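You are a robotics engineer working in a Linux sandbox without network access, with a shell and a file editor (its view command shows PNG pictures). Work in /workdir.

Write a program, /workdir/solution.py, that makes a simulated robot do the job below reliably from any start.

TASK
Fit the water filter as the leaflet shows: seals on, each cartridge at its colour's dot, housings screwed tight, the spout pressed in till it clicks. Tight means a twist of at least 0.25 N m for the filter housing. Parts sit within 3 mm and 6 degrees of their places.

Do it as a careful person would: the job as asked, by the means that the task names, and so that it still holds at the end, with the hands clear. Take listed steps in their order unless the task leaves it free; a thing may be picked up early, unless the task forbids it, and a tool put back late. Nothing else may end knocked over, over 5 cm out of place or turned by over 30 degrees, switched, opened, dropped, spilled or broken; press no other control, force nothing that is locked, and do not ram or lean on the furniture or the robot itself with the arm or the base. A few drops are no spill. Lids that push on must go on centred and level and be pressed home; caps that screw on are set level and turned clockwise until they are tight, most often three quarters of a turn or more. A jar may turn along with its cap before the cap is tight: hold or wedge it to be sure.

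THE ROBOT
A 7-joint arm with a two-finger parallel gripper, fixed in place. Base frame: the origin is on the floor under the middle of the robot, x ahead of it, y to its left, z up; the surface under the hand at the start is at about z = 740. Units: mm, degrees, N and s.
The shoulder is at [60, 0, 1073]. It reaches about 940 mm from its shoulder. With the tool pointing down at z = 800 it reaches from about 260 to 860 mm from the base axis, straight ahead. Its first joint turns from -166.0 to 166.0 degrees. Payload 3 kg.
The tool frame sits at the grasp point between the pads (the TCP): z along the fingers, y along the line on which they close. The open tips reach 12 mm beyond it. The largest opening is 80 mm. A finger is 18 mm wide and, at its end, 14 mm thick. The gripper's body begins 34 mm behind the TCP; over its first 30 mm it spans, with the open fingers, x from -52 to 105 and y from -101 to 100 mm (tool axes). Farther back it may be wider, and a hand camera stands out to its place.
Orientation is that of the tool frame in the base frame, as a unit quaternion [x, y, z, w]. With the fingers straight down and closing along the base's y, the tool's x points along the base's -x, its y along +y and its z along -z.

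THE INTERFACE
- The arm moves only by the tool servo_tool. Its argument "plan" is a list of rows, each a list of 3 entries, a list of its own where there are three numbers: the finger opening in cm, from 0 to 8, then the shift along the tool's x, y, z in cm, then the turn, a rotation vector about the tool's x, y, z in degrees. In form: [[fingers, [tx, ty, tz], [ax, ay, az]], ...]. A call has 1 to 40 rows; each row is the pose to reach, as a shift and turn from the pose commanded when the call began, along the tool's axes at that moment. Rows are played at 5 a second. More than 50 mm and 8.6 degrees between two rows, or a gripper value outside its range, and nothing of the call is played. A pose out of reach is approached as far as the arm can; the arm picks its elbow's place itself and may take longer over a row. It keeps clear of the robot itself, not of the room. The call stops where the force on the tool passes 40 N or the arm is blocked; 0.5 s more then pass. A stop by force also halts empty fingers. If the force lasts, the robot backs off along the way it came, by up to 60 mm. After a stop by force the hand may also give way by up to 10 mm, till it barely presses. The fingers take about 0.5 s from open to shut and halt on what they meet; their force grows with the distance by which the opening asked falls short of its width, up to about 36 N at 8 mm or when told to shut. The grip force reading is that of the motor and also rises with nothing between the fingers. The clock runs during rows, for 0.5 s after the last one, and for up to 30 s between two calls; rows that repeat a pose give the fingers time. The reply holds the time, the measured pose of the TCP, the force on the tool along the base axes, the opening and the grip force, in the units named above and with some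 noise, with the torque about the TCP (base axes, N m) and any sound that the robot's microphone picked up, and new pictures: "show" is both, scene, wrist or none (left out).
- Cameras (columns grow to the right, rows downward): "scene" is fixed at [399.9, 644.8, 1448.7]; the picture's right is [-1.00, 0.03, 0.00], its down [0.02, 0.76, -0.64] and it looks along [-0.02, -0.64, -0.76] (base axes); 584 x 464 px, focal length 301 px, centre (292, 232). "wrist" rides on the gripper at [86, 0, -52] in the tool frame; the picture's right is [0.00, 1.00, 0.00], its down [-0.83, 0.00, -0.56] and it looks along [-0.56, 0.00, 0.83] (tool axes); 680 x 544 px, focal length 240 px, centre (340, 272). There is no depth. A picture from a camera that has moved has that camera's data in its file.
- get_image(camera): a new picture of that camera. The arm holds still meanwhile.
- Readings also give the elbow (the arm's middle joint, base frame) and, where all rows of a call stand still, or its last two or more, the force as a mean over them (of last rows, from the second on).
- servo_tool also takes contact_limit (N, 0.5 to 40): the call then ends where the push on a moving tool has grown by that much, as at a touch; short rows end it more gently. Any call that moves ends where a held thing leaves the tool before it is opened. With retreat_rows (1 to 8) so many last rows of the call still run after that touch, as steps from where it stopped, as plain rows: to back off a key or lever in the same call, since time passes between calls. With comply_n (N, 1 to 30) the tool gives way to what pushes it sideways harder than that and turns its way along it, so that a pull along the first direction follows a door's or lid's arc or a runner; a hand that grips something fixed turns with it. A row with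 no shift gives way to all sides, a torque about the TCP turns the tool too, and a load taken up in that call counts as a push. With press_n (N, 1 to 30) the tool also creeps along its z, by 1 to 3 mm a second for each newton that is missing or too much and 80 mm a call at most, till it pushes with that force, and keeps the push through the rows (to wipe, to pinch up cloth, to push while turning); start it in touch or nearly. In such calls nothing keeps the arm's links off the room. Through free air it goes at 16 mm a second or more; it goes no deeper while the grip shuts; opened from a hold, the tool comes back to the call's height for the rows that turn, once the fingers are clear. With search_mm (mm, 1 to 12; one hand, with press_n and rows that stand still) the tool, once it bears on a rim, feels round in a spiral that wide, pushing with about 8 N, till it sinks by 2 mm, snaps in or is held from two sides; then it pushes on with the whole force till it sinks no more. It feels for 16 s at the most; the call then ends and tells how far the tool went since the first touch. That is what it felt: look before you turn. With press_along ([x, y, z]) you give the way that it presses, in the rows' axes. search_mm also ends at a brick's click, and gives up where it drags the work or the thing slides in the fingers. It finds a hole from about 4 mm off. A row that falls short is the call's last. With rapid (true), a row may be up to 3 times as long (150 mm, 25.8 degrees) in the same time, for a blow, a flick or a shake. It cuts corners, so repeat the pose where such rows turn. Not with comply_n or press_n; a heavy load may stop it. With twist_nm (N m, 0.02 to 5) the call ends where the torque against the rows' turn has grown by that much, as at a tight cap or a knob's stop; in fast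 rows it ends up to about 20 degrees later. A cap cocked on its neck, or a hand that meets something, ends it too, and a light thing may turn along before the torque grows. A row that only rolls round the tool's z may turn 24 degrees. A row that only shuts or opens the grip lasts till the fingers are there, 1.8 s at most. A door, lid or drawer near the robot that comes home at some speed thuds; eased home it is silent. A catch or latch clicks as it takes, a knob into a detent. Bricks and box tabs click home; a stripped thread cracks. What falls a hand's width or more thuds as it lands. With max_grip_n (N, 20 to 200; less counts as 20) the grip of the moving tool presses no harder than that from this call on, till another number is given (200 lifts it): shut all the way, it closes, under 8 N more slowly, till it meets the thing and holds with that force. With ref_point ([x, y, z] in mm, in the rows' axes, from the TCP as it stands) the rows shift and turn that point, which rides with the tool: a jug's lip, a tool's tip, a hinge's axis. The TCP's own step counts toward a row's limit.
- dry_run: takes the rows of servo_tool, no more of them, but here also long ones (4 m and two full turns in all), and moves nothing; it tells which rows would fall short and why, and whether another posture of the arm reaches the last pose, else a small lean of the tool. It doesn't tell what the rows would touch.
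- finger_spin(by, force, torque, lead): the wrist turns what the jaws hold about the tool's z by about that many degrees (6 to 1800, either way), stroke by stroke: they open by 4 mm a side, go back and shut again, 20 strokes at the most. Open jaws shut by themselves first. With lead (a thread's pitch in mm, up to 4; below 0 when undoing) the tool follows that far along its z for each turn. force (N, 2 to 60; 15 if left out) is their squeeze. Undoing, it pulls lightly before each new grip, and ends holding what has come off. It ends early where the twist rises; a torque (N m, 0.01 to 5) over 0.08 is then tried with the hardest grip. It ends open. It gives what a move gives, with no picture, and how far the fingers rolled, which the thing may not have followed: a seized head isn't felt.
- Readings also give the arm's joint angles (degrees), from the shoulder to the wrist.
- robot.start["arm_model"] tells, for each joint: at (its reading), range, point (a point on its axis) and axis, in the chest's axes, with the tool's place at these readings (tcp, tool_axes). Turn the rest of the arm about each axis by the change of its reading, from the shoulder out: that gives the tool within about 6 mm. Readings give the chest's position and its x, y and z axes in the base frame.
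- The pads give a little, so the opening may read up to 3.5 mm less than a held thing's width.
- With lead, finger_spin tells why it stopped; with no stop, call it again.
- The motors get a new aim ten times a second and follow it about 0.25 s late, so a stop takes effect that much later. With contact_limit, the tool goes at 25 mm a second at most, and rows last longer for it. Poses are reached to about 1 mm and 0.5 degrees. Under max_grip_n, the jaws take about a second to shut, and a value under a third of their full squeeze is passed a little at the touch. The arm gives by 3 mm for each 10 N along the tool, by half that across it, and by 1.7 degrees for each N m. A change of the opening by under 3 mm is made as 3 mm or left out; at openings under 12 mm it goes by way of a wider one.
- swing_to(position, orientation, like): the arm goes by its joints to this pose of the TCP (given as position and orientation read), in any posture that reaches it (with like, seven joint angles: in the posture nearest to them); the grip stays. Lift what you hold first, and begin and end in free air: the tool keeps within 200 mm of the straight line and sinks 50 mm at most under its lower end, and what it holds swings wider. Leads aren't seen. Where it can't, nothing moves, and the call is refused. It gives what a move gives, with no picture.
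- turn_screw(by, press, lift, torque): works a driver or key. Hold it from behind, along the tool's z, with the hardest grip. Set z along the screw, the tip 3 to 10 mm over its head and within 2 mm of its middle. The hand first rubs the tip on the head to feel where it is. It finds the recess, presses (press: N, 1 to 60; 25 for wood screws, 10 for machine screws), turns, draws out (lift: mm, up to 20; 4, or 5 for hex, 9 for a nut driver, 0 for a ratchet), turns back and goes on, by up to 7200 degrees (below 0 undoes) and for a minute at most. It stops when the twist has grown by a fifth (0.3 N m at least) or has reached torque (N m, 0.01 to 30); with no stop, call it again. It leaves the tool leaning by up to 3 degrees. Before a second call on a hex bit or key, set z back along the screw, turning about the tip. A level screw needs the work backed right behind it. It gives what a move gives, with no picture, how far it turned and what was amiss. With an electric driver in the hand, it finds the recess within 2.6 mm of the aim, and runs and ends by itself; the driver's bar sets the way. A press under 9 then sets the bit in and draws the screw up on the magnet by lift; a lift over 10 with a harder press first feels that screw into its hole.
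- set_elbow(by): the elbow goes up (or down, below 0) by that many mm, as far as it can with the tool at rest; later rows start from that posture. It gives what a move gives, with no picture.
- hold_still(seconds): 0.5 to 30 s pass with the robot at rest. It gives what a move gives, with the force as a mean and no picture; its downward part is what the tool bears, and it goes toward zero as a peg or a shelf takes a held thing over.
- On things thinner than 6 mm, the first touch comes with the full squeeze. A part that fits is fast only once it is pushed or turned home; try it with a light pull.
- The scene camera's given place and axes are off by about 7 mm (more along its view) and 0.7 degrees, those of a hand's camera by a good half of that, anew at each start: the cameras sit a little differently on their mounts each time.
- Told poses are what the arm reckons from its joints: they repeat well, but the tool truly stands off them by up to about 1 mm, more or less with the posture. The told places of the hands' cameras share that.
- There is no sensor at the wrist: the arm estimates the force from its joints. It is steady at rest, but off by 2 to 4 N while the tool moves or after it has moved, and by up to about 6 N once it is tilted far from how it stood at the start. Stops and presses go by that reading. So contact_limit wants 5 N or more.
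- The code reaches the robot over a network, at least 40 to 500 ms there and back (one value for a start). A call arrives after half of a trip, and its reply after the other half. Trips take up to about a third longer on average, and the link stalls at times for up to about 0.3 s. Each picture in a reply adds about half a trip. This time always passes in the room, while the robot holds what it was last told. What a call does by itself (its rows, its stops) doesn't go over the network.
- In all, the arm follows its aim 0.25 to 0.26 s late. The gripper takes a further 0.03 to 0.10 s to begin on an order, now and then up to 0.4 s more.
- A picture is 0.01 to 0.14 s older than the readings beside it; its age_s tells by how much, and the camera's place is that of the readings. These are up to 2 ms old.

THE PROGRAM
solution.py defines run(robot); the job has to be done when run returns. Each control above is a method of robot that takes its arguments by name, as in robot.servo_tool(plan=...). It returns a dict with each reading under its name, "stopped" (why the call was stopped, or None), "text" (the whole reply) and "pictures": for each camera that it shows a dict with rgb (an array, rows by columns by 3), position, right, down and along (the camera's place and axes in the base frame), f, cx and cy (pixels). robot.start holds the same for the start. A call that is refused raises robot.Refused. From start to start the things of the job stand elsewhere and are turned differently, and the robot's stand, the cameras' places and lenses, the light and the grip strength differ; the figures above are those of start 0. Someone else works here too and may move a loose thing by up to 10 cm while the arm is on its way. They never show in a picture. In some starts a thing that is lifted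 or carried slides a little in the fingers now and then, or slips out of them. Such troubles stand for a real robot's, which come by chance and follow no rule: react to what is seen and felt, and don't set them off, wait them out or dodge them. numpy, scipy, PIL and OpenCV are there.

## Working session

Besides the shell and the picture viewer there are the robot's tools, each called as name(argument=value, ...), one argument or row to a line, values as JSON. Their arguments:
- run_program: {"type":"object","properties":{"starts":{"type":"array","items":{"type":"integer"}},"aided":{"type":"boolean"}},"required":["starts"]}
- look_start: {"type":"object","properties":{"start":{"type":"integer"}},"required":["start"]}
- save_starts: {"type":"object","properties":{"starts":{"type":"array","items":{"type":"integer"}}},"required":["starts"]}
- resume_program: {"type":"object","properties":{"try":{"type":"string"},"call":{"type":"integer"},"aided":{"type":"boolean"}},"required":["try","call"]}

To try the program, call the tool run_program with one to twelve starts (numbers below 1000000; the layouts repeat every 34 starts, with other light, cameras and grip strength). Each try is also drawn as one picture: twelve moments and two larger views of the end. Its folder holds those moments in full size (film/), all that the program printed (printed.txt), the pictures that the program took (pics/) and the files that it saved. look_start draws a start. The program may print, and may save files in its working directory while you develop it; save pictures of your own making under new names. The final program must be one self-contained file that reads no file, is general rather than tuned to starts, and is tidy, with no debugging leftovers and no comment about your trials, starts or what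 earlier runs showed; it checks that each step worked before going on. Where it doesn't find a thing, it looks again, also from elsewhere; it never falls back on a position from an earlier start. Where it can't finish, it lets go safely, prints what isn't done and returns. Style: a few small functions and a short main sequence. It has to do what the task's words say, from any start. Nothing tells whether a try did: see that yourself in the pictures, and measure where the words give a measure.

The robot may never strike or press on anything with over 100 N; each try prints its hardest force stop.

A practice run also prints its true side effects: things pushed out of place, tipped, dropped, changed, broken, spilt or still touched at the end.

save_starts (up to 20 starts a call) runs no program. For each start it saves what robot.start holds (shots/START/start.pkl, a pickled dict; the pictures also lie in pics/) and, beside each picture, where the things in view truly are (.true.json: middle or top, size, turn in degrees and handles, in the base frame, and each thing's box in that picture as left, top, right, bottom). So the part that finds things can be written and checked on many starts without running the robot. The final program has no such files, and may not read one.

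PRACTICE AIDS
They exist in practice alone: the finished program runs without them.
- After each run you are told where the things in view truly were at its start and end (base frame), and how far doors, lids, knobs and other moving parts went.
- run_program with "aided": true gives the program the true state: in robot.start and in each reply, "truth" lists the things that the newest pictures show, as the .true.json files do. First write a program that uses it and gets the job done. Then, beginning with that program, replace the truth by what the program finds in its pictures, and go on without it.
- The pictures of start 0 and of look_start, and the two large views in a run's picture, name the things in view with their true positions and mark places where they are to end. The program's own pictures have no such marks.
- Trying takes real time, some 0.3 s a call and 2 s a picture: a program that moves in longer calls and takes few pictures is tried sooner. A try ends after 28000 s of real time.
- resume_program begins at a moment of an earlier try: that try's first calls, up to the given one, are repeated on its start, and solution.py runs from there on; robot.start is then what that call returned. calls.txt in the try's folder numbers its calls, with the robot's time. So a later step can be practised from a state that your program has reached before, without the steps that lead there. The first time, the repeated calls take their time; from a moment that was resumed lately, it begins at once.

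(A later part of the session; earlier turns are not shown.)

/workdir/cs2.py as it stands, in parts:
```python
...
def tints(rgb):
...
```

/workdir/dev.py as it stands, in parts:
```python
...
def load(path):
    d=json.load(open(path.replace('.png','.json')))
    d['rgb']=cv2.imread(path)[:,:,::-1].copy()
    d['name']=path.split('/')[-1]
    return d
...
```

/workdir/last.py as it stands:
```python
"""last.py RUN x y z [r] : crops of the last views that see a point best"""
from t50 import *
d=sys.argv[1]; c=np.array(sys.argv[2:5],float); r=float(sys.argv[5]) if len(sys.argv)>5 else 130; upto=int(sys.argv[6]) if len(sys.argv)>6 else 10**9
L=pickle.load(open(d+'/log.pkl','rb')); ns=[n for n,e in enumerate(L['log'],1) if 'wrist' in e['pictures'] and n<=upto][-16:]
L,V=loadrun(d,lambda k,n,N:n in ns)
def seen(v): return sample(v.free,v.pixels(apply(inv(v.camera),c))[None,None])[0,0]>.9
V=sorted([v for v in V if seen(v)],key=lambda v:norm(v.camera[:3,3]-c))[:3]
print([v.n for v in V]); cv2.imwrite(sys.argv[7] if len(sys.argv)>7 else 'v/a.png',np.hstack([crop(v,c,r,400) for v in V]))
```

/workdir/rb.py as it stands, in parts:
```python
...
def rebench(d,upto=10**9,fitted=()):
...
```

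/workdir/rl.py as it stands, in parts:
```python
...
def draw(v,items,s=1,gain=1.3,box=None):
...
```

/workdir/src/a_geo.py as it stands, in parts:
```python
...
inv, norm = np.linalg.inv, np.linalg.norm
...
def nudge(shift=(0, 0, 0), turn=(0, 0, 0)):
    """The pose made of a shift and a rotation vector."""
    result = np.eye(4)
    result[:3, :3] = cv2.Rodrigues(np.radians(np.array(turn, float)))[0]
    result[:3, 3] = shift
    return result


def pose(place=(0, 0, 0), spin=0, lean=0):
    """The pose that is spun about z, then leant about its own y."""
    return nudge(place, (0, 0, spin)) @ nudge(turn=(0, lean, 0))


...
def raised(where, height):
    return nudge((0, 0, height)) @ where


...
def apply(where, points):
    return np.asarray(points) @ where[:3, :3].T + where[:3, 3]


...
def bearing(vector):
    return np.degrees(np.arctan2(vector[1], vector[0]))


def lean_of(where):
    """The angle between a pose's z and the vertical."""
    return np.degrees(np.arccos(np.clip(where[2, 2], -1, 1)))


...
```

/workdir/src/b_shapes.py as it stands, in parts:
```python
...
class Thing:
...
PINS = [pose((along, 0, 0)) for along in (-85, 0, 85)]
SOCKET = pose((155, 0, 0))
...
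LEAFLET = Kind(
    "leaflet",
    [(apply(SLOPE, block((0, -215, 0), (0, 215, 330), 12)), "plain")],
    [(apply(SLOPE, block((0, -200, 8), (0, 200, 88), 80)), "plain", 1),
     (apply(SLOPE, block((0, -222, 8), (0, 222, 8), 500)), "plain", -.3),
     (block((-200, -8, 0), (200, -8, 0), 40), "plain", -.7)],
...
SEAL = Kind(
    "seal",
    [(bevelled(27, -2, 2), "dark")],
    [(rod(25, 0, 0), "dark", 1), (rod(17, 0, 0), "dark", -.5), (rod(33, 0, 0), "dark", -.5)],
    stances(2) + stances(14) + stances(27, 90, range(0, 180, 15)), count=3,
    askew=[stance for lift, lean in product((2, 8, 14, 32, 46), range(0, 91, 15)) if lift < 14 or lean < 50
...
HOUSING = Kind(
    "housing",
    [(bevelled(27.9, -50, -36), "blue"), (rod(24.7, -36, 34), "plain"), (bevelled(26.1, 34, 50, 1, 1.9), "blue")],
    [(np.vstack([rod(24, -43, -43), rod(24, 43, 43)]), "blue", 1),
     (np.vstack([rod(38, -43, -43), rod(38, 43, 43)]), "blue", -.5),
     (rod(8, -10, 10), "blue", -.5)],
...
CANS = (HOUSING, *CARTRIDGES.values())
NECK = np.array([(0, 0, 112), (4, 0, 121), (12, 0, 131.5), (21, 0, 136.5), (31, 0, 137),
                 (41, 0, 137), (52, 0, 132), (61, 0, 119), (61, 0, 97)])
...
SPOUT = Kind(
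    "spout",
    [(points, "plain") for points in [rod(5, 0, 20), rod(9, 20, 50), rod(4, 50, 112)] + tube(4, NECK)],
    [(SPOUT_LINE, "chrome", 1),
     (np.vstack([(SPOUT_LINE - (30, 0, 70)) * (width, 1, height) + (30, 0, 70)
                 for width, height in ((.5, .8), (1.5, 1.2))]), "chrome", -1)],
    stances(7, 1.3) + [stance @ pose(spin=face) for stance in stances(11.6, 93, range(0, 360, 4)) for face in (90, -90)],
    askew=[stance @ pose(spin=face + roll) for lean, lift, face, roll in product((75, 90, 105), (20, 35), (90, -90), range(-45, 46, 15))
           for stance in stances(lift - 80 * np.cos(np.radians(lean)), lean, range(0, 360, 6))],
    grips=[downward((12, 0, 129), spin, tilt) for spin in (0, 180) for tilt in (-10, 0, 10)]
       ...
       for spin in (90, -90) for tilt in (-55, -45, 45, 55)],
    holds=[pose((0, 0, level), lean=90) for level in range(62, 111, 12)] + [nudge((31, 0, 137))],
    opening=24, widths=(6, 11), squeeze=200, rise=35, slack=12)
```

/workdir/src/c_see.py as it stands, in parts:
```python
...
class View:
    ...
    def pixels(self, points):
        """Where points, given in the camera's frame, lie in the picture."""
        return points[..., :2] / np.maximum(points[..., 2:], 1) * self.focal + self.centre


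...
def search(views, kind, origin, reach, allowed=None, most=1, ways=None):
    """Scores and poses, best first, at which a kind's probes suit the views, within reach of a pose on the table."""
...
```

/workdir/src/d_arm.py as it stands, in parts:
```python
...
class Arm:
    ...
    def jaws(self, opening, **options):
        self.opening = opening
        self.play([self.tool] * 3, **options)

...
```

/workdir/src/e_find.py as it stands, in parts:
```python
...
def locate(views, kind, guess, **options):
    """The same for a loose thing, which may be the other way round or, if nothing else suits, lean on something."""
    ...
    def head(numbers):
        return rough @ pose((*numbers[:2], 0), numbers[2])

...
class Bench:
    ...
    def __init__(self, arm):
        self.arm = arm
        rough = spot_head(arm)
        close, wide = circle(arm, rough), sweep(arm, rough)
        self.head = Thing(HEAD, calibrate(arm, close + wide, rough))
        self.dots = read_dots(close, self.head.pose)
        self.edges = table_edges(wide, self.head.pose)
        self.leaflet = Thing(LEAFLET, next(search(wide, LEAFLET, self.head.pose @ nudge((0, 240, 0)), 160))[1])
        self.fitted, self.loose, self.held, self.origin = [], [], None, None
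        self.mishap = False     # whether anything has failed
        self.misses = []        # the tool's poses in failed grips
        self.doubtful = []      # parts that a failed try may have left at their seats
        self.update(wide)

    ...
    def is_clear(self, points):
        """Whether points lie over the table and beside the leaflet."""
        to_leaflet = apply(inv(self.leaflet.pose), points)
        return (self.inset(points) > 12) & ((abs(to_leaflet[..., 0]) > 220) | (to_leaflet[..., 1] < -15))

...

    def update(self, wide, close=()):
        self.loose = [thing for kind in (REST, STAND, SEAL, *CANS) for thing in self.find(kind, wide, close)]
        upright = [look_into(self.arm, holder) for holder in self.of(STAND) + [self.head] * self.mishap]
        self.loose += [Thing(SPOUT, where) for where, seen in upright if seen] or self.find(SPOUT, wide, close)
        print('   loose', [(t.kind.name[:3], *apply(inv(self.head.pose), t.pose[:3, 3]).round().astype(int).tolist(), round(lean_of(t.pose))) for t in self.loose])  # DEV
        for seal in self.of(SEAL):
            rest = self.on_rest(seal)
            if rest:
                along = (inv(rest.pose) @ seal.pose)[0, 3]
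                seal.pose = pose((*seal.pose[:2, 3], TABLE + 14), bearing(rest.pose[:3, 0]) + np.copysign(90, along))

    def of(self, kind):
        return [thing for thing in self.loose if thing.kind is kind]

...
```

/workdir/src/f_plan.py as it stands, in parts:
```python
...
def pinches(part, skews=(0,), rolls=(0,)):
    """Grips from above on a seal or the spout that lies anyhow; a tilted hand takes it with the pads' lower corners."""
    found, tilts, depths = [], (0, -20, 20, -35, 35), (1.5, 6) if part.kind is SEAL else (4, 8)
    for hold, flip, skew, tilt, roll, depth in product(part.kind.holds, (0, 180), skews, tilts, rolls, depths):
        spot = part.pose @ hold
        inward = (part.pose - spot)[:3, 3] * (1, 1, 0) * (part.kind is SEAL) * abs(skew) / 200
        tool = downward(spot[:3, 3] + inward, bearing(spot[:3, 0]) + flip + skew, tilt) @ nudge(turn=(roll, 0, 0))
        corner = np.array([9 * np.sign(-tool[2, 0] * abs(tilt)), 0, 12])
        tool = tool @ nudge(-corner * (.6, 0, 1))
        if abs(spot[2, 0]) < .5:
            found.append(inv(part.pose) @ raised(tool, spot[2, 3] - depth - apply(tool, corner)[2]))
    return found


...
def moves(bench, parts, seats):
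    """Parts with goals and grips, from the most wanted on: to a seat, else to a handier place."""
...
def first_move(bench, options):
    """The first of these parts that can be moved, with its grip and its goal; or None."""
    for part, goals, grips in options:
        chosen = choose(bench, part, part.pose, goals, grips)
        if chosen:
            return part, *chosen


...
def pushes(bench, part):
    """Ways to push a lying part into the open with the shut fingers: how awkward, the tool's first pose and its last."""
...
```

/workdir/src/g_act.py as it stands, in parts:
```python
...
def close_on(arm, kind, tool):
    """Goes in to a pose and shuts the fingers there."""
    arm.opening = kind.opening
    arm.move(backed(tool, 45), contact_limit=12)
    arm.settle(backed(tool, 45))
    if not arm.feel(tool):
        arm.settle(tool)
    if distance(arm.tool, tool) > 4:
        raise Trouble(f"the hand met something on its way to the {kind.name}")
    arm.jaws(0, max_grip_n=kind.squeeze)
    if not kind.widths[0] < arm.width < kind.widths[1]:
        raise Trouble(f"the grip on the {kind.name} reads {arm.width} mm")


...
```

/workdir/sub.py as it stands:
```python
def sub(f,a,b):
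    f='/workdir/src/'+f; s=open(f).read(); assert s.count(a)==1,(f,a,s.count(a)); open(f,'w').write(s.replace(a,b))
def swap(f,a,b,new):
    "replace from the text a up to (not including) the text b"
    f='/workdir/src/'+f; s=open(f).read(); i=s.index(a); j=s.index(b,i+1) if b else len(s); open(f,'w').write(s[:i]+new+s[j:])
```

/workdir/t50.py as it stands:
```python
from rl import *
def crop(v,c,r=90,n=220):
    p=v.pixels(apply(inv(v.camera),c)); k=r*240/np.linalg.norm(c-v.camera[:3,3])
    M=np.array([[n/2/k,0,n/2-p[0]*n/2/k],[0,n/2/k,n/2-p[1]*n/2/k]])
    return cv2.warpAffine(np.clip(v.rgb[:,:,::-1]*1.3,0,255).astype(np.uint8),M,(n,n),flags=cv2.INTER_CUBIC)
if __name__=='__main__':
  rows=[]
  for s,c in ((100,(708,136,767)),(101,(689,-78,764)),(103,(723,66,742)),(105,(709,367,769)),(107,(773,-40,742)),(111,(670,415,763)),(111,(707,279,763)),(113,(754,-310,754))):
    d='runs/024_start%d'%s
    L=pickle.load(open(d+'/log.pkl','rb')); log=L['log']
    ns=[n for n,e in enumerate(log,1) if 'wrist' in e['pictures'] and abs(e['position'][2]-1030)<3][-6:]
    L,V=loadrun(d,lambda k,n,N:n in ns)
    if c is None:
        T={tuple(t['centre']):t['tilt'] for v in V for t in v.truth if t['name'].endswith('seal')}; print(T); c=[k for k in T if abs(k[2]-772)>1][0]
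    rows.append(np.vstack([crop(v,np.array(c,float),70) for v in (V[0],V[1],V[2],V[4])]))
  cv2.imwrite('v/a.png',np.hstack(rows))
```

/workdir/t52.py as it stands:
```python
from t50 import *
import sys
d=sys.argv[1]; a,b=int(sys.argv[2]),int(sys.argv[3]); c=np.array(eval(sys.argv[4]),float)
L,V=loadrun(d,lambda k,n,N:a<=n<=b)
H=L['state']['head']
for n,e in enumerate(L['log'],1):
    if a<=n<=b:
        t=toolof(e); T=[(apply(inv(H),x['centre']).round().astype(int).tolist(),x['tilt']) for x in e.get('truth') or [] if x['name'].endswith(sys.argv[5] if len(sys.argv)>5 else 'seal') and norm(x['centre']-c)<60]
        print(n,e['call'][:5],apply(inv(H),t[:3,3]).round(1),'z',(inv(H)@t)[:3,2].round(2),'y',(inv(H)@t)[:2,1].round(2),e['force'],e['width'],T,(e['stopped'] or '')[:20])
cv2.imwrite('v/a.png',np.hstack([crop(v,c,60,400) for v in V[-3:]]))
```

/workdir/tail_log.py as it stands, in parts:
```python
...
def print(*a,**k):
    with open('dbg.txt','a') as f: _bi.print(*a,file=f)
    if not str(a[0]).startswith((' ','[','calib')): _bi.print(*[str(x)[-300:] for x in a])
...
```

```bash
cd /workdir && export OMP_NUM_THREADS=1 OPENBLAS_NUM_THREADS=1; cat > moved.py <<'E'
"""moved.py GLOB : when the fixtures moved"""
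import sys,glob,pickle,numpy as np
for d in sorted(glob.glob(sys.argv[1])):
    L=pickle.load(open(d+'/log.pkl','rb'))['log']; prev={}
    for n,e in enumerate(L,1):
        for t in e.get('truth') or []:
            if t['name'] in('leaflet','spout stand','seal rest'):
                c=np.array(t['centre']); p=prev.get(t['name'])
                if p is not None and np.linalg.norm(c-p[0])>float(sys.argv[2]): print(d,t['name'],p[1],n,p[0],c)
                prev[t['name']]=c,n
E
python moved.py 'runs/03*' 4;  python moved.py 'runs/029*' 4; python last.py runs/030_start12 816 -62 768 160 9999 v/b1.png; python last.py runs/030_start21 734 -70 749 160 9999 v/b2.png;  python -c "
import cv2,numpy as np
ims=[cv2.imread('v/b%d.png'%i) for i in (1,2)]
cv2.imwrite('v/a.png',np.vstack([np.pad(i,((0,0),(0,1200-i.shape[1]),(0,0))) for i in ims]))"; for s in 12 21 20; do echo == $s; grep -v "spout in\|choose" runs/030_start$s/dbg.txt | sed "s/('sea[^)]*), //g;s/('[wbo][^)]*), //g" | cut -c1-200 | sed -n 5,16p; done
```

```text
runs/030_start10 spout stand 98 99 [730.  40. 754.] [721.  22. 754.]
runs/030_start10 leaflet 98 99 [922. 185. 873.] [945. 203. 873.]
runs/030_start16 seal rest 97 98 [725. 182. 746.] [717. 180. 746.]
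runs/030_start20 leaflet 154 155 [921. 190. 873.] [932. 204. 873.]
runs/030_start9 leaflet 96 97 [925. 255. 873.] [944. 254. 873.]
runs/029_start119 seal rest 88 89 [810. 199. 746.] [808. 191. 746.]
runs/029_start119 seal rest 141 142 [808. 191. 746.] [810. 183. 746.]
runs/029_start120 seal rest 38 39 [758. 112. 746.] [760. 122. 746.]
runs/029_start120 seal rest 60 61 [760. 122. 746.] [763. 130. 746.]
runs/029_start120 seal rest 114 115 [763. 130. 746.] [764. 123. 746.]
runs/029_start125 seal rest 38 39 [771. 323. 746.] [771. 330. 746.]
[189, 198, 202]
[200, 191, 166]
== 12
   DROPPED [((252, 178, 28), 94)]
A try failed: dropped
   loose [('spo', 152, 91, 0, 0), ('hou', 80, -176, 27, 91), ('hou', 401, -54, 27, 91), ('hou', 283, 69, 27, 91), ('spo', 308, 289, 56, 105)]
[87] spout
A try failed: there is no way to take the spout
   loose [('spo', 152, 91, 0, 0), ('hou', 80, -176, 27, 91), ('hou', 401, -54, 27, 91), ('hou', 283, 69, 27, 91), ('spo', 308, 287, 56, 105)]
[125] spout
A try failed: there is no way to take the spout
   loose [('spo', 152, 91, 0, 0), ('hou', 401, -54, 27, 91), ('hou', 80, -176, 27, 91), ('hou', 283, 69, 27, 91), ('spo', 308, 287, 56, 105)]
[163] spout
A try failed: there is no way to take the spout
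   loose [('spo', 152, 91, 0, 0), ('hou', 401, -54, 27, 91), ('hou', 80, -176, 27, 91), ('hou', 283, 69, 27, 91), ('spo', 308, 288, 56, 105)]
== 21
   DROPPED [((260, 95, 9), 94)]
A try failed: dropped
   loose [('spo', 161, 127, 0, 0), ('hou', 290, -125, 27, 91), ('hou', 371, 60, 50, 0), ('hou', 264, 20, 27, 91), ('spo', 190, 126, 12, 93)]
[89] spout
A try failed: there is no way to take the spout
   loose [('spo', 161, 128, 0, 0), ('hou', 290, -125, 27, 91), ('hou', 264, 20, 27, 91), ('hou', 371, 59, 50, 0), ('spo', 190, 126, 12, 93)]
[127] spout
A try failed: there is no way to take the spout
   loose [('spo', 161, 128, 0, 0), ('hou', 290, -125, 27, 91), ('hou', 371, 60, 50, 0), ('hou', 263, 20, 27, 91), ('spo', 189, 126, 12, 93)]
[165] spout
A try failed: there is no way to take the spout
   loose [('spo', 161, 128, 0, 0), ('hou', 290, -125, 27, 91), ('hou', 371, 59, 50, 0), ('hou', 264, 20, 27, 91), ('spo', 190, 126, 12, 93)]
== 20
   DROPPED [((224, 163, 12), 84)]
A try failed: dropped
   loose [('spo', 151, 102, 0, 0), ('hou', 243, -120, 27, 91), ('hou', 401, -74, 27, 91), ('hou', 285, 142, 50, 0), ('spo', 159, 126, 20, 90)]
[88] spout
   support 0.67
   take housing [781.01 -94.01 790.  ] moved [ 0.21 -0.65  0.  ] T[-0. -1.  0.] tilt 0/0
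   carry at 740
   held [-0.26  0.29  0.52  0.1   0.6  -0.06] 0.74 0.75 T[-0.4 -0.2  1. ] tilt 1/1
   #102 servo_tool [ 405.  -304.5  828.8] 52.9 stopped in row 13: the force on the tool changed by as much as was asked; the commanded po 
   lowered [ 0.29 -0.17 -0.42] [1.6, 1.0, -0.1] T[-0.5  0.2  0.4] tilt 0/0
   support 0.26
   take spout [763.92  29.   760.  ] moved [-0.49 -3.22  0.  ] T[-4.8 -1.8 -3.8] tilt 94/90 yaw -178.5
```

View /workdir/v/a.png

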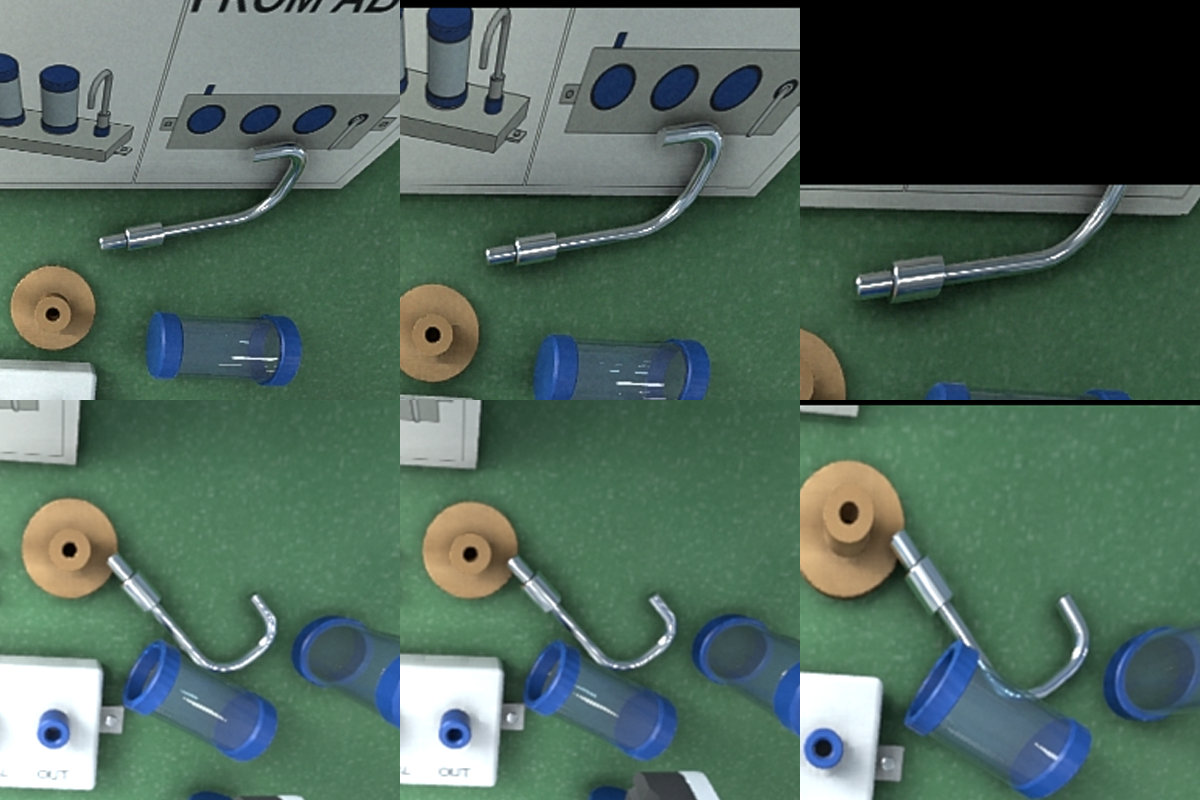

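```bash
cd /workdir && export OMP_NUM_THREADS=1 OPENBLAS_NUM_THREADS=1; for a in "10 94 101" "9 93 99" "20 150 157"; do set -- $a; echo == $1; python t52.py runs/030_start$1 $2 $3 "(800,0,760)" xx | cut -c1-150;  grep -v "spout in\|loose" runs/030_start$1/dbg.txt | grep -B2 -A2 "take spout" | sed -n 6,14p | cut -c1-150; done
```

```text
== 10
94 servo [172.2 144.7  62.1] z [ 0.2   0.27 -0.94] y [ 0.81 -0.59] [-0.6, -0.3, -0.6] 24.3 [] 
95 servo [172.4 144.7  60.3] z [ 0.2   0.28 -0.94] y [ 0.82 -0.58] [-0.2, 0.2, -0.1] 24.3 [] 
96 servo [180.1 156.6  18.3] z [ 0.19  0.28 -0.94] y [ 0.81 -0.59] [0.0, 0.3, 0.6] 24.3 [] 
97 servo [181.8 157.8  18.7] z [ 0.2   0.27 -0.94] y [ 0.81 -0.58] [0.2, 1.0, -0.3] 24.3 [] 
98 servo [181.2 156.8  18.7] z [ 0.2   0.27 -0.94] y [ 0.81 -0.59] [0.5, 0.5, -0.5] 24.3 [] 
99 servo [180.6 157.6  21.6] z [ 0.2   0.28 -0.94] y [ 0.81 -0.59] [-0.4, 1.1, 4.6] 7.3 [] 
100 servo [180.8 156.6  53.1] z [ 0.2   0.27 -0.94] y [ 0.81 -0.58] [0.3, 1.3, -0.3] 7.3 [] 
101 servo [-238.7 -173.   183.5] z [ 0.01  0.35 -0.94] y [ 1.   -0.03] [-0.7, -0.6, -0.8] 7.3 [] 
--
   choose spo 78 20/0/144 20/0/129
   support 0.69
   take spout [761.99  62.4  751.6 ] moved [-0.47  0.43  0.  ] T[-0.4 -1.3  0.1] tilt 93/93 yaw -179.3
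   carry at 920
   lowered [ 0.71 -0.15 -4.6 ] [-0.3, 0.8, 0.7] T[10.9  2.5  3.7] tilt 94/93 yaw -94.1
   choose spo 103 38/0/311 55/1/55
   support 0.56
   take spout [287.53 459.05 751.6 ] moved [0.61 2.04 0.  ] T[ 0.1 -0.4  0.1] tilt 93/93 yaw -179.0
== 9
93 servo [ 68.4 143.2  15.4] z [-0. -0. -1.] y [-0.83 -0.56] [-0.2, 0.9, 2.5] 24.2 [] 
94 servo [ 67.7 142.8  16.8] z [ 0.01 -0.   -1.  ] y [-0.83 -0.56] [0.1, 1.0, 1.9] 24.2 [] 
95 servo [ 68.9 144.1  16.6] z [ 0.    0.01 -1.  ] y [-0.82 -0.57] [0.6, 0.7, 1.9] 24.2 [] 
96 servo [ 68.  143.6  16.6] z [-0.01  0.   -1.  ] y [-0.82 -0.57] [1.0, 0.2, 1.5] 24.2 [] 
97 servo [ 68.2 143.6  15.8] z [-0.  0. -1.] y [-0.83 -0.56] [0.6, 0.3, 1.6] 7.8 [] 
98 servo [ 68.2 143.4  51.1] z [-0.01  0.   -1.  ] y [-0.83 -0.56] [0.7, 0.0, 1.7] 7.8 [] 
99 servo [511.4  31.3  57.5] z [ 0. -0. -1.] y [-0.86 -0.52] [-0.7, -0.6, 1.8] 7.8 [] 
--
   choose spo 53 0/0/17 0/0/51
   support 0.61
   take spout [747.94 170.34 751.6 ] moved [0.5  0.44 0.  ] T[-0.8 -0.2  0.1] tilt 93/93 yaw 179.5
   carry at 875
   lowered [ 0.25  0.59 -4.  ] [0.2, -0.4, 0.2] T[7.7 3.4 0. ] tilt 93/93 yaw 152.3
--
   choose spo 2 0/0/46 0/0/68
   support 0.48
== 20
150 servo [289.3 192.2  85.6] z [-0.26  0.21 -0.94] y [-0.63 -0.78] [0.0, -0.4, 0.2] 79.8 [] 
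151 servo [282.6 199.4  57.1] z [-0.27  0.22 -0.94] y [-0.63 -0.77] [0.8, -0.3, 0.3] 24.4 [] 
152 servo [282.2 200.5  57.4] z [-0.26  0.22 -0.94] y [-0.63 -0.77] [-0.2, 0.2, 0.7] 24.4 [] 
153 servo [282.5 200.4  57.3] z [-0.26  0.22 -0.94] y [-0.63 -0.77] [-0.5, 0.3, 0.6] 24.4 [] 
154 servo [270.8 210.3  15. ] z [-0.26  0.22 -0.94] y [-0.63 -0.77] [0.0, 0.5, 1.1] 24.4 [] 
155 servo [271.3 211.   17.4] z [-0.26  0.22 -0.94] y [-0.64 -0.77] [1.1, 0.7, 3.0] 7.8 [] 
156 servo [271.1 209.6  49.6] z [-0.27  0.22 -0.94] y [-0.63 -0.77] [0.9, 0.7, -0.7] 7.6 [] 
157 servo [364.5  85.2  58. ] z [-0.06  0.34 -0.94] y [-0.99 -0.16] [2.6, 1.5, 1.9] 7.6 [] 
--
   choose spo 22 19/0/57 19/0/24
   support 0.26
   take spout [763.92  29.   760.  ] moved [-0.49 -3.22  0.  ] T[-4.8 -1.8 -3.8] tilt 94/90 yaw -178.5
A try failed: the spout is not where it was
[147] spout
--
   choose spo 36 20/0/57 20/0/24
   support 0.43Traceback (most recent call last):
  File "/workdir/t52.py", line 10, in <module>
    cv2.imwrite('v/a.png',np.hstack([crop(v,c,60,400) for v in V[-3:]]))
                          ~~~~~~~~~^^^^^^^^^^^^^^^^^^^^^^^^^^^^^^^^^^^^
    return _nx.concatenate(arrs, 1, dtype=dtype, casting=casting)
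           ~~~~~~~~~~~~~~~^^^^^^^^^^^^^^^^^^^^^^^^^^^^^^^^^^^^^^^
ValueError: need at least one array to concatenate
Traceback (most recent call last):
  File "/workdir/t52.py", line 10, in <module>
    cv2.imwrite('v/a.png',np.hstack([crop(v,c,60,400) for v in V[-3:]]))
                          ~~~~~~~~~^^^^^^^^^^^^^^^^^^^^^^^^^^^^^^^^^^^^
ValueError: need at least one array to concatenate
```

```bash
cd /workdir && export OMP_NUM_THREADS=1 OPENBLAS_NUM_THREADS=1; python - <<'E'
from sub import *
sub('b_shapes.py','''    holds=[pose((0, 0, level), lean=90) for level in range(62, 111, 12)] + [nudge((31, 0, 137))],
''','''    holds=[pose((0, 0, level), lean=90) for level in range(62, 111, 12)]
    + [pose((a + b) / 2, 0, -bearing((b - a)[[0, 2]])) for a, b in zip(NECK[1:], NECK[2:])],
''')
sub('b_shapes.py','''    askew=[stance @ pose(spin=face + roll) for lean, lift, face, roll in product((75, 90, 105), (20, 35), (90, -90), range(-45, 46, 15))
''','''    askew=[stance @ pose(spin=face + roll) for face, roll in product((90, -90), range(-45, 46, 15))
           for lean, lift in [(93, 8), *product((75, 90, 105), (20, 35))]
''')
sub('f_plan.py','if abs(spot[2, 0]) < .5:','if abs(spot[2, 0]) < (.5 if part.kind is SEAL else .75):')
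sub('g_act.py','''    arm.jaws(0, max_grip_n=kind.squeeze)
''','''    for squeeze in sorted({20, kind.squeeze}):
        arm.jaws(0, max_grip_n=squeeze)
''')
sub('e_find.py','''        self.leaflet = Thing(LEAFLET, next(search(wide, LEAFLET, self.head.pose @ nudge((0, 240, 0)), 160))[1])
''','')
sub('e_find.py','''    def update(self, wide, close=()):
''','''    def update(self, wide, close=()):
        self.leaflet = Thing(LEAFLET, next(search(wide, LEAFLET, self.head.pose @ nudge((0, 240, 0)), 160))[1])
''')
sub('e_find.py','to_leaflet[..., 1] < -15','to_leaflet[..., 1] < -5')
E
cat > t70.py <<'E'
from rb import *
def show(d,c,drop=()):
    b=rebench(d); b.loose=[t for t in b.loose if t.kind not in drop]; b.doubtful=[Thing(HOUSING,raised(b.head.pose@p,85)) for p in PINS]
    p=b.of(SPOUT)[0]; print(apply(p.pose,(28,0,71.3))-c,lean_of(p.pose),p.pose[2,0])
    t=time.time(); m=first_move(b,moves(b,[p],[b.head.pose @ SOCKET @ pose((0, 0, 30), -90)])); print('move',m and m[1][:3,3],time.time()-t)
    if not m: print('pushes',len(list(pushes(b,p))),time.time()-t)
    return b
show('runs/030_start12',(816,-62,768),CANS); show('runs/030_start21',(734,-70,749),CANS); show('runs/029_start120',(854,-113,749),CANS)
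E
time python t70.py | grep -v "spout in\|loose" | cut -c1-200 | awk '/choose/{c=$0;next} {if(c)print c; c=""; print}'
```

```text
[  9.95  -4.36 -12.31] 93.0 0.2584643425963535
   choose spo 110 35/0/171 35/0/305
move [  8.81  11.08 124.38] 4.909382581710815
[-0.08  0.23 -1.13] 93.0 -6.114842316355997e-17
   choose spo 83 38/0/231 55/1/95
move [-0.  9. 95.] 0.2831001281738281
[-0.81  0.21 -1.13] 93.0 -6.114842316355997e-17
   choose spo 57 38/0/70 55/1/94
move None 6.843482732772827
pushes 0 17.129581212997437
real	2m10.166s
user	2m12.343s
sys	0m2.156s
```

```bash
cd /workdir && export OMP_NUM_THREADS=1 OPENBLAS_NUM_THREADS=1; cat > t71.py <<'E'
from rb import *
import cProfile,pstats
pr=cProfile.Profile(); pr.enable(); b=rebench('runs/030_start12'); pr.disable(); pstats.Stats(pr).sort_stats('cumtime').print_stats(14)
ims=[]
for s,g in search(b.close,SPOUT,b.head.pose@nudge((40,50,0)),280,b.is_clear,4,[*SPOUT.stances,*SPOUT.askew]):
    w,sup=locate(b.close,SPOUT,g,any_edge=.3); print(round(s,2),round(sup,2),apply(g,(28,0,71.3)),g[2,0].round(2),lean_of(g).round(),'->',apply(w,(28,0,71.3)),w[2,0].round(2),lean_of(w).round())
    ims.append(w)
v=b.close[3]; p=v.pixels(apply(inv(v.camera),(816,-62,768))).astype(int)
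cv2.imwrite('v/a.png',np.hstack([draw(v,[(SPOUT,b.of(SPOUT)[0].pose)],2.5,1.3,(p[0]-100,max(0,p[1]-80),p[0]+100,max(0,p[1]-80)+160)), cv2.resize(cv2.cvtColor((v.tints['chrome']*255).astype(np.uint8),8)[max(0,p[1]-80):max(0,p[1]-80)+160,p[0]-100:p[0]+100],None,fx=2.5,fy=2.5)]))
E
python t71.py | cut -c1-150 | grep -v "^$"
```

```text
   spout in spout stand 0.25 0.67 T[114.6 -88.3 -49.6] tilt 94/1 yaw -98.9
   spout in filter head 0.13 0.95 T[182.2 -69.9 -73.3] tilt 94/0 yaw -156.1
   loose [('sea', -96, 122, 0, 0), ('spo', 152, 91, 0, 0), ('sea', -15, 122, 14, 0), ('sea', -95, 122, 14, 2), ('sea', -175, 121, 14, 0), ('hou', 401,
         17292370 function calls (17263892 primitive calls) in 38.869 seconds
   Ordered by: cumulative time
   List reduced from 389 to 14 due to restriction <14>
   ncalls  tottime  percall  cumtime  percall filename:lineno(function)
        1    0.003    0.003   38.869   38.869 /workdir/rb.py:4(rebench)
        1    0.000    0.000   37.835   37.835 <string>:756(update)
        8    0.003    0.000   37.592    4.699 <string>:730(find)
       91    0.004    0.000   22.573    0.248 <string>:594(locate)
      280    0.003    0.000   22.563    0.081 <string>:585(refine)
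      280    0.273    0.001   22.554    0.081 <string>:425(fit)
      114    4.034    0.035   15.112    0.133 <string>:350(search)
    40796    1.130    0.000   13.060    0.000 <string>:430(misses)
      753    0.005    0.000   10.689    0.014 <string>:353(<lambda>)
     5100    0.212    0.000   10.225    0.002 <string>:330(blend)
     8627    0.087    0.000    8.159    0.001 <string>:417(match_edges)
   251853    0.430    0.000    7.460    0.000 <string>:590(<lambda>)
   289385    5.472    0.000    5.472    0.000 <string>:325(pixels)
     8627    0.755    0.000    5.423    0.001 <string>:387(silhouette)
0.69 0.54 [825.11 -69.53 755.69] 0.26 93.0 -> [825.95 -66.36 755.69] 0.26 93.0
0.61 0.38 [ 913.74 -181.9   763.73] -0.48 105.0 -> [ 913.04 -185.85  763.73] -0.48 105.0
0.56 0.24 [821.09 -46.99 757.75] -0.0 75.0 -> [821.98 -45.98 757.75] -0.0 75.0
0.42 0.3 [844.05 -54.25 769.25] 0.25 105.0 -> [845.78 -54.31 769.25] 0.25 105.0
```

View /workdir/v/a.png

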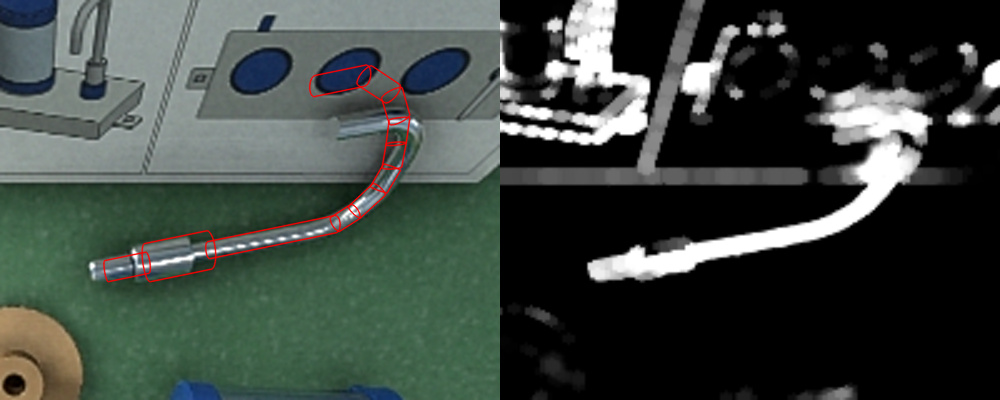

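```bash
cd /workdir && ls && cat build.sh && wc -l src/*.py && ls runs | tail -5
```

```text
__pycache__
ba.py
build.sh
cs.py
cs2.py
dev.py
ev.py
ev2.py
geo1.py
geo2.py
geo3.py
held.pkl
inst.py
last.py
lay.pkl
lay.py
lib0.py
mkheld.py
mklay.py
mont.py
moved.py
pics
plan.py
plan12.txt
r46.npy
rb.py
recal.py
rl.py
runs
shots
solution.py
src
st.py
start0
sub.py
t1.py
t10.py
t11.py
t12.py
t13.py
t14.py
t2.py
t20.py
t21.py
t22.py
t23.py
t24.py
t25.py
t26.py
t27.py
t28.py
t3.py
t30.py
t31.py
t32.py
t33.py
t34.py
t35.py
t36.py
t37.py
t38.py
t39.py
t4.py
t40.py
t41.py
t42.py
t43.py
t44.py
t45.py
t46.py
t47.py
t48.py
t49.py
t5.py
t50.py
t51.py
t52.py
t53.py
t54.py
t55.py
t56.py
t57.py
t58.py
t59.py
t6.py
t60.py
t61.py
t62.py
t63.py
t64.py
t65.py
t66.py
t67.py
t68.py
t7.py
t70.py
t71.py
t8.py
t9.py
tail_log.py
v
x_cfg.py
x_drop.py
x_few.py
x_head.npy
x_stick.py
x_survey.py
x_survey2.py
x_topple.py
#!/bin/bash
# build.sh [experiment files]
cd /workdir; cat src/*.py "$@" tail_log.py > solution.py; python -m py_compile solution.py
   95 src/a_geo.py
  166 src/b_shapes.py
  185 src/c_see.py
  136 src/d_arm.py
  192 src/e_find.py
  197 src/f_plan.py
  332 src/g_act.py
    8 src/z_dev.py
 1311 total
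030_start16
030_start19
030_start20
030_start21
030_start9
```

```bash
cd /workdir && cat src/a_geo.py src/b_shapes.py
```

```text
"""Fits the water filter: seals, cartridges, housings, spout.

Lengths are in mm and angles in degrees. A pose is a 4x4 matrix in the base frame.
"""
from contextlib import suppress
from dataclasses import dataclass
from functools import lru_cache
from itertools import permutations, product

import cv2
import numpy as np
from scipy.ndimage import gaussian_filter1d
from scipy.spatial import ConvexHull, cKDTree
from scipy.spatial.transform import Rotation

inv, norm = np.linalg.inv, np.linalg.norm

VERBOSE = False  # DEV
TABLE = 740     # height of the table
CLEAR = TABLE + 220     # a height at which the empty hand passes over all things
BACK = 75       # how far the hand stands back to look at a part
CAMERA = np.array([86, 0, -52])     # the wrist camera's place in the tool's frame
CELL = 4        # of the grids in which things are searched for
ATTEMPTS = (0, 0, 8, -8, 16, -16) * 2    # by how much the views of the table are shifted in each try at a step


class Trouble(Exception):
    """A step did not work."""


# ---------------------------------------------------------------- poses

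def nudge(shift=(0, 0, 0), turn=(0, 0, 0)):
    """The pose made of a shift and a rotation vector."""
    result = np.eye(4)
    result[:3, :3] = cv2.Rodrigues(np.radians(np.array(turn, float)))[0]
    result[:3, 3] = shift
    return result


def pose(place=(0, 0, 0), spin=0, lean=0):
    """The pose that is spun about z, then leant about its own y."""
    return nudge(place, (0, 0, spin)) @ nudge(turn=(0, lean, 0))


def downward(place, spin, tilt=0):
    """A tool pose that points down; a tilt below 0 lifts the camera's side."""
    return pose(place, spin, 180 - tilt)


def raised(where, height):
    return nudge((0, 0, height)) @ where


def spun(where, step=15):
    return [nudge(where[:3, 3], (0, 0, spin)) @ nudge(-where[:3, 3]) @ where for spin in range(0, 360, step)]


def backed(tool, distance):
    return tool @ nudge((0, 0, -distance))


def turn_of(where):
    return Rotation.from_matrix(where[:3, :3]).as_rotvec(degrees=True)


def apply(where, points):
    return np.asarray(points) @ where[:3, :3].T + where[:3, 3]


def distance(a, b):
    return norm(a[:3, 3] - b[:3, 3])


def bearing(vector):
    return np.degrees(np.arctan2(vector[1], vector[0]))


def lean_of(where):
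    """The angle between a pose's z and the vertical."""
    return np.degrees(np.arccos(np.clip(where[2, 2], -1, 1)))


def is_upright(where):
    return lean_of(where) < 45


def between(a, b, step=40, turn=7.5):
    """Poses on the straight way from a to b, with b and without a."""
    way = inv(a) @ b
    shift, rotation = way[:3, 3], turn_of(way)
    count = int(max(norm(shift) / step, norm(rotation) / turn)) + 1
    return [a @ nudge(shift * k / count, rotation * k / count) for k in range(1, count + 1)]


# ---------------------------------------------------------------- what the things are like

def rod(radius, bottom, top, where=np.eye(4)):
    """Points on the side of a cylinder round the z axis of a pose."""
    angles = np.linspace(0, 2 * np.pi, 32 if radius > 8 else 16, endpoint=False)
    levels = np.linspace(bottom, top, int(np.ceil((top - bottom) / 8)) + 1)
    return apply(where, [(radius * np.cos(a), radius * np.sin(a), z) for z in levels for a in angles])


def bevelled(radius, bottom, top, low=1, high=1):
    """Points on a cylinder whose lower and upper edges are bevelled."""
    return np.vstack([rod(radius - low, bottom, bottom), rod(radius, bottom + low, top - high), rod(radius - high, top, top)])


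def block(low, high, step=8):
    """Points that fill a box."""
    return np.array(list(product(*(np.linspace(a, b, int(np.ceil((b - a) / step)) + 1) for a, b in zip(low, high)))))


def tube(radius, line):
    """Short rods along a line in the x-z plane."""
    return [rod(radius, 0, norm(b - a), pose(a, 0, bearing((b - a)[[2, 0]]))) for a, b in zip(line, line[1:])]


def stances(height, lean=0, spins=(0,)):
    """The ways in which a thing may rest on the table."""
    return [pose((0, 0, height), spin, lean) for spin in spins]


def grips(level, tilts):
    """Poses of the tool across a round part's axis, in the part's frame."""
    tilts = sorted({*tilts, *np.negative(tilts)})
    return [downward((0, 0, level), spin, tilt) for spin in range(0, 360, 15) for tilt in tilts]


def wall_grip(side, spin, tilt, level):
    """A pose of the tool astride a seal's wall. Turned off the seal's y axis, the inner finger doesn't wedge in it."""
    return pose(spin=side) @ pose((0, 24.5, 0), spin) @ downward((-tilt / 10, 0, level), 0, tilt)


@dataclass(eq=False)
class Kind:
    name: str
    pieces: list    # convex clouds of points, each with the tint that it shows against its background
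    probes: list    # points that should (weight above 0) or should not show a tint
    stances: list
    count: int = 1
    askew: list = ()    # stances in which it may lie on other things after a fall
    grips: list = ()
    holds: list = ()     # poses on its thin wall or tube, with x along it, where it can be pinched as it lies
    opening: float = 0   # of the fingers round it
    widths: tuple = ()   # between which it reads in the grip
    squeeze: float = 0
    rise: float = 0      # how far above its seat it is free
    slack: float = 3     # how far short of its seat it may stop and yet be in


@dataclass(eq=False)
class Thing:
    kind: Kind
    pose: np.ndarray

    def points(self):
        return apply(self.pose, np.vstack([points for points, _ in self.kind.pieces]))


PINS = [pose((along, 0, 0)) for along in (-85, 0, 85)]
SOCKET = pose((155, 0, 0))
DOT = (-27.1, -45.4, 30)
HEAD = Kind(
    "filter head",
    [(np.vstack([block((-129 + e, -60 + e, z), (189 - e, 44 - e, z)) for e, z in ((1.2, 1.2), (0, 4), (0, 26), (1.2, 28.8), (4, 30))]), "plain"),
     (rod(5, 0, 19, pose((-99.5, 44, 15), 90, 90)), "plain"), (rod(11.8, 30, 50, SOCKET), "blue")]
    + [(rod(21.5, 30, 46, pin), "plain") for pin in PINS]
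    + [(np.vstack([rod(5.9, 46, 64.5, pin), rod(4.4, 66, 66, pin)]), "blue") for pin in PINS],
    [(block((-115, -50, 28), (175, 34, 28), 42), "white", 1),
     (block((-115, -74, 0), (175, -74, 0), 30), "plain", -1),
     (block((-150, -40, 0), (-150, 30, 0), 70), "plain", -.3),
     (apply(SOCKET, [(0, 0, 40), (0, 0, 48)]), "blue", .5),
     (block((-85, 0, 56), (85, 0, 56), 85), "blue", .5)],
    stances(0, 0, range(0, 360, 6)))

SLOPE = pose(spin=90, lean=36)
LEAFLET = Kind(
    "leaflet",
    [(apply(SLOPE, block((0, -215, 0), (0, 215, 330), 12)), "plain")],
    [(apply(SLOPE, block((0, -200, 8), (0, 200, 88), 80)), "plain", 1),
     (apply(SLOPE, block((0, -222, 8), (0, 222, 8), 500)), "plain", -.3),
     (block((-200, -8, 0), (200, -8, 0), 40), "plain", -.7)],
    stances(0, 0, range(-20, 21, 2)))

REST = Kind(
    "seal rest",
    [(block((-125, y - 4, 0), (125, y + 4, 12)), "orange") for y in (-15, 15)],
    [(block((-120, -15, 8), (120, 15, 8), 30), "orange", 1),
     (block((-120, -30, 8), (120, 30, 8), 60), "orange", -1),
     (block((-134, -15, 8), (134, 15, 8), 300), "orange", -.2)],
    stances(0, 0, range(0, 180, 3)))

STAND = Kind(
    "spout stand",
    [(rod(35, 3, 6), "orange"), (rod(13, 6, 28), "orange")],
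    [(rod(27, 4, 4), "orange", 1), (rod(44, 4, 4), "orange", -1)],
    stances(0))

SEAL = Kind(
    "seal",
    [(bevelled(27, -2, 2), "dark")],
    [(rod(25, 0, 0), "dark", 1), (rod(17, 0, 0), "dark", -.5), (rod(33, 0, 0), "dark", -.5)],
    stances(2) + stances(14) + stances(27, 90, range(0, 180, 15)), count=3,
    askew=[stance for lift, lean in product((2, 8, 14, 32, 46), range(0, 91, 15)) if lift < 14 or lean < 50
           for stance in stances(lift + 25 * np.sin(np.radians(lean)), lean, range(0, 360, 15 + 345 * (lean == 0)))],
    grips=[wall_grip(side, spin, 0, 10.5) for side in np.arange(11, 360, 22.5) for spin in (0, 180)]
    + [wall_grip(-8 * sense * np.cos(np.radians(spin)), spin, sense * tilt, level)
       for spin in (0, 180) for sense in (-1, 1) for tilt, level in ((10, 9.5), (15, 9), (25, 10.3))],
    holds=[pose(spin=side) @ nudge((0, 25, 0)) for side in range(0, 360, 15)],
    opening=20, widths=(3, 8), squeeze=20, rise=48)

CARTRIDGES = {tint: Kind(
    tint + " cartridge",
    [(points, "plain") for points in (bevelled(17.4, -35, -30, 1.2, 0), rod(16.8, -30, 30), bevelled(17.4, 30, 35, 0, 1.2))],
    [(rod(8, -28, 20)[::3], tint, 1), (block((0, 0, -48), (0, 0, 48), 96), tint, -.3)]
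    + [(rod(28, -20, 20)[::5], beside, -.35) for beside in (tint, "plain")],
    stances(35) + stances(17.5, 90, range(0, 180, 10)),
    askew=stances(47.5, 90, range(0, 180, 10)) + stances(24, 75, range(0, 360, 15)) + stances(36, 55, range(0, 360, 15)),
    grips=grips(25, (0, 15, 30, 38, 45, 53, 70, 90)) + grips(-25, (90, 110, 135)),
    opening=62, widths=(32, 36), squeeze=20, rise=35) for tint in ("white", "black", "orange")}

HOUSING = Kind(
    "housing",
    [(bevelled(27.9, -50, -36), "blue"), (rod(24.7, -36, 34), "plain"), (bevelled(26.1, 34, 50, 1, 1.9), "blue")],
    [(np.vstack([rod(24, -43, -43), rod(24, 43, 43)]), "blue", 1),
     (np.vstack([rod(38, -43, -43), rod(38, 43, 43)]), "blue", -.5),
     (rod(8, -10, 10), "blue", -.5)],
    stances(50) + stances(27.2, 91.1, range(0, 180, 10)), count=3,
    askew=stances(57, 90, range(0, 180, 10)) + stances(38, 75, range(0, 360, 15)) + stances(52, 55, range(0, 360, 15)),
    grips=grips(39, (0, 15, 30, 45, 55, 75, 90)) + grips(0, [90]) + grips(-43, (90, 105, 120, 135)),
    opening=78, widths=(47, 58), squeeze=200, rise=90)

CANS = (HOUSING, *CARTRIDGES.values())

NECK = np.array([(0, 0, 112), (4, 0, 121), (12, 0, 131.5), (21, 0, 136.5), (31, 0, 137),
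                 (41, 0, 137), (52, 0, 132), (61, 0, 119), (61, 0, 97)])
NECK_FROM_ABOVE = [(block((12, y - 1, 135), (56, y + 1, 135), 4), tint, weight)
                   for y, weight in ((0, .5), (-8, -.25), (8, -.25)) for tint in ("grey", "chrome")]
SPOUT_LINE = np.vstack([block((0, 0, 5), (0, 0, 100), 16), NECK])
SPOUT = Kind(
    "spout",
    [(points, "plain") for points in [rod(5, 0, 20), rod(9, 20, 50), rod(4, 50, 112)] + tube(4, NECK)],
    [(SPOUT_LINE, "chrome", 1),
     (np.vstack([(SPOUT_LINE - (30, 0, 70)) * (width, 1, height) + (30, 0, 70)
                 for width, height in ((.5, .8), (1.5, 1.2))]), "chrome", -1)],
    stances(7, 1.3) + [stance @ pose(spin=face) for stance in stances(11.6, 93, range(0, 360, 4)) for face in (90, -90)],
    askew=[stance @ pose(spin=face + roll) for face, roll in product((90, -90), range(-45, 46, 15))
           for lean, lift in [(93, 8), *product((75, 90, 105), (20, 35))]
           for stance in stances(lift - 80 * np.cos(np.radians(lean)), lean, range(0, 360, 6))],
    grips=[downward((12, 0, 129), spin, tilt) for spin in (0, 180) for tilt in (-10, 0, 10)]
    + [nudge((30, 0, 137), (roll, 0, 0)) @ downward((0, 0, 0), spin, tilt)
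       for spin in (0, 180) for tilt in (-20, 0, 20) for roll in (-20, 20)]
    + [pose((0, 0, 95), spin) @ downward((np.copysign(9, -tilt), 0, 0), 0, tilt)
       for spin in (90, -90) for tilt in (-55, -45, 45, 55)],
    holds=[pose((0, 0, level), lean=90) for level in range(62, 111, 12)]
    + [pose((a + b) / 2, 0, -bearing((b - a)[[0, 2]])) for a, b in zip(NECK[1:], NECK[2:])],
    opening=24, widths=(6, 11), squeeze=200, rise=35, slack=12)
```

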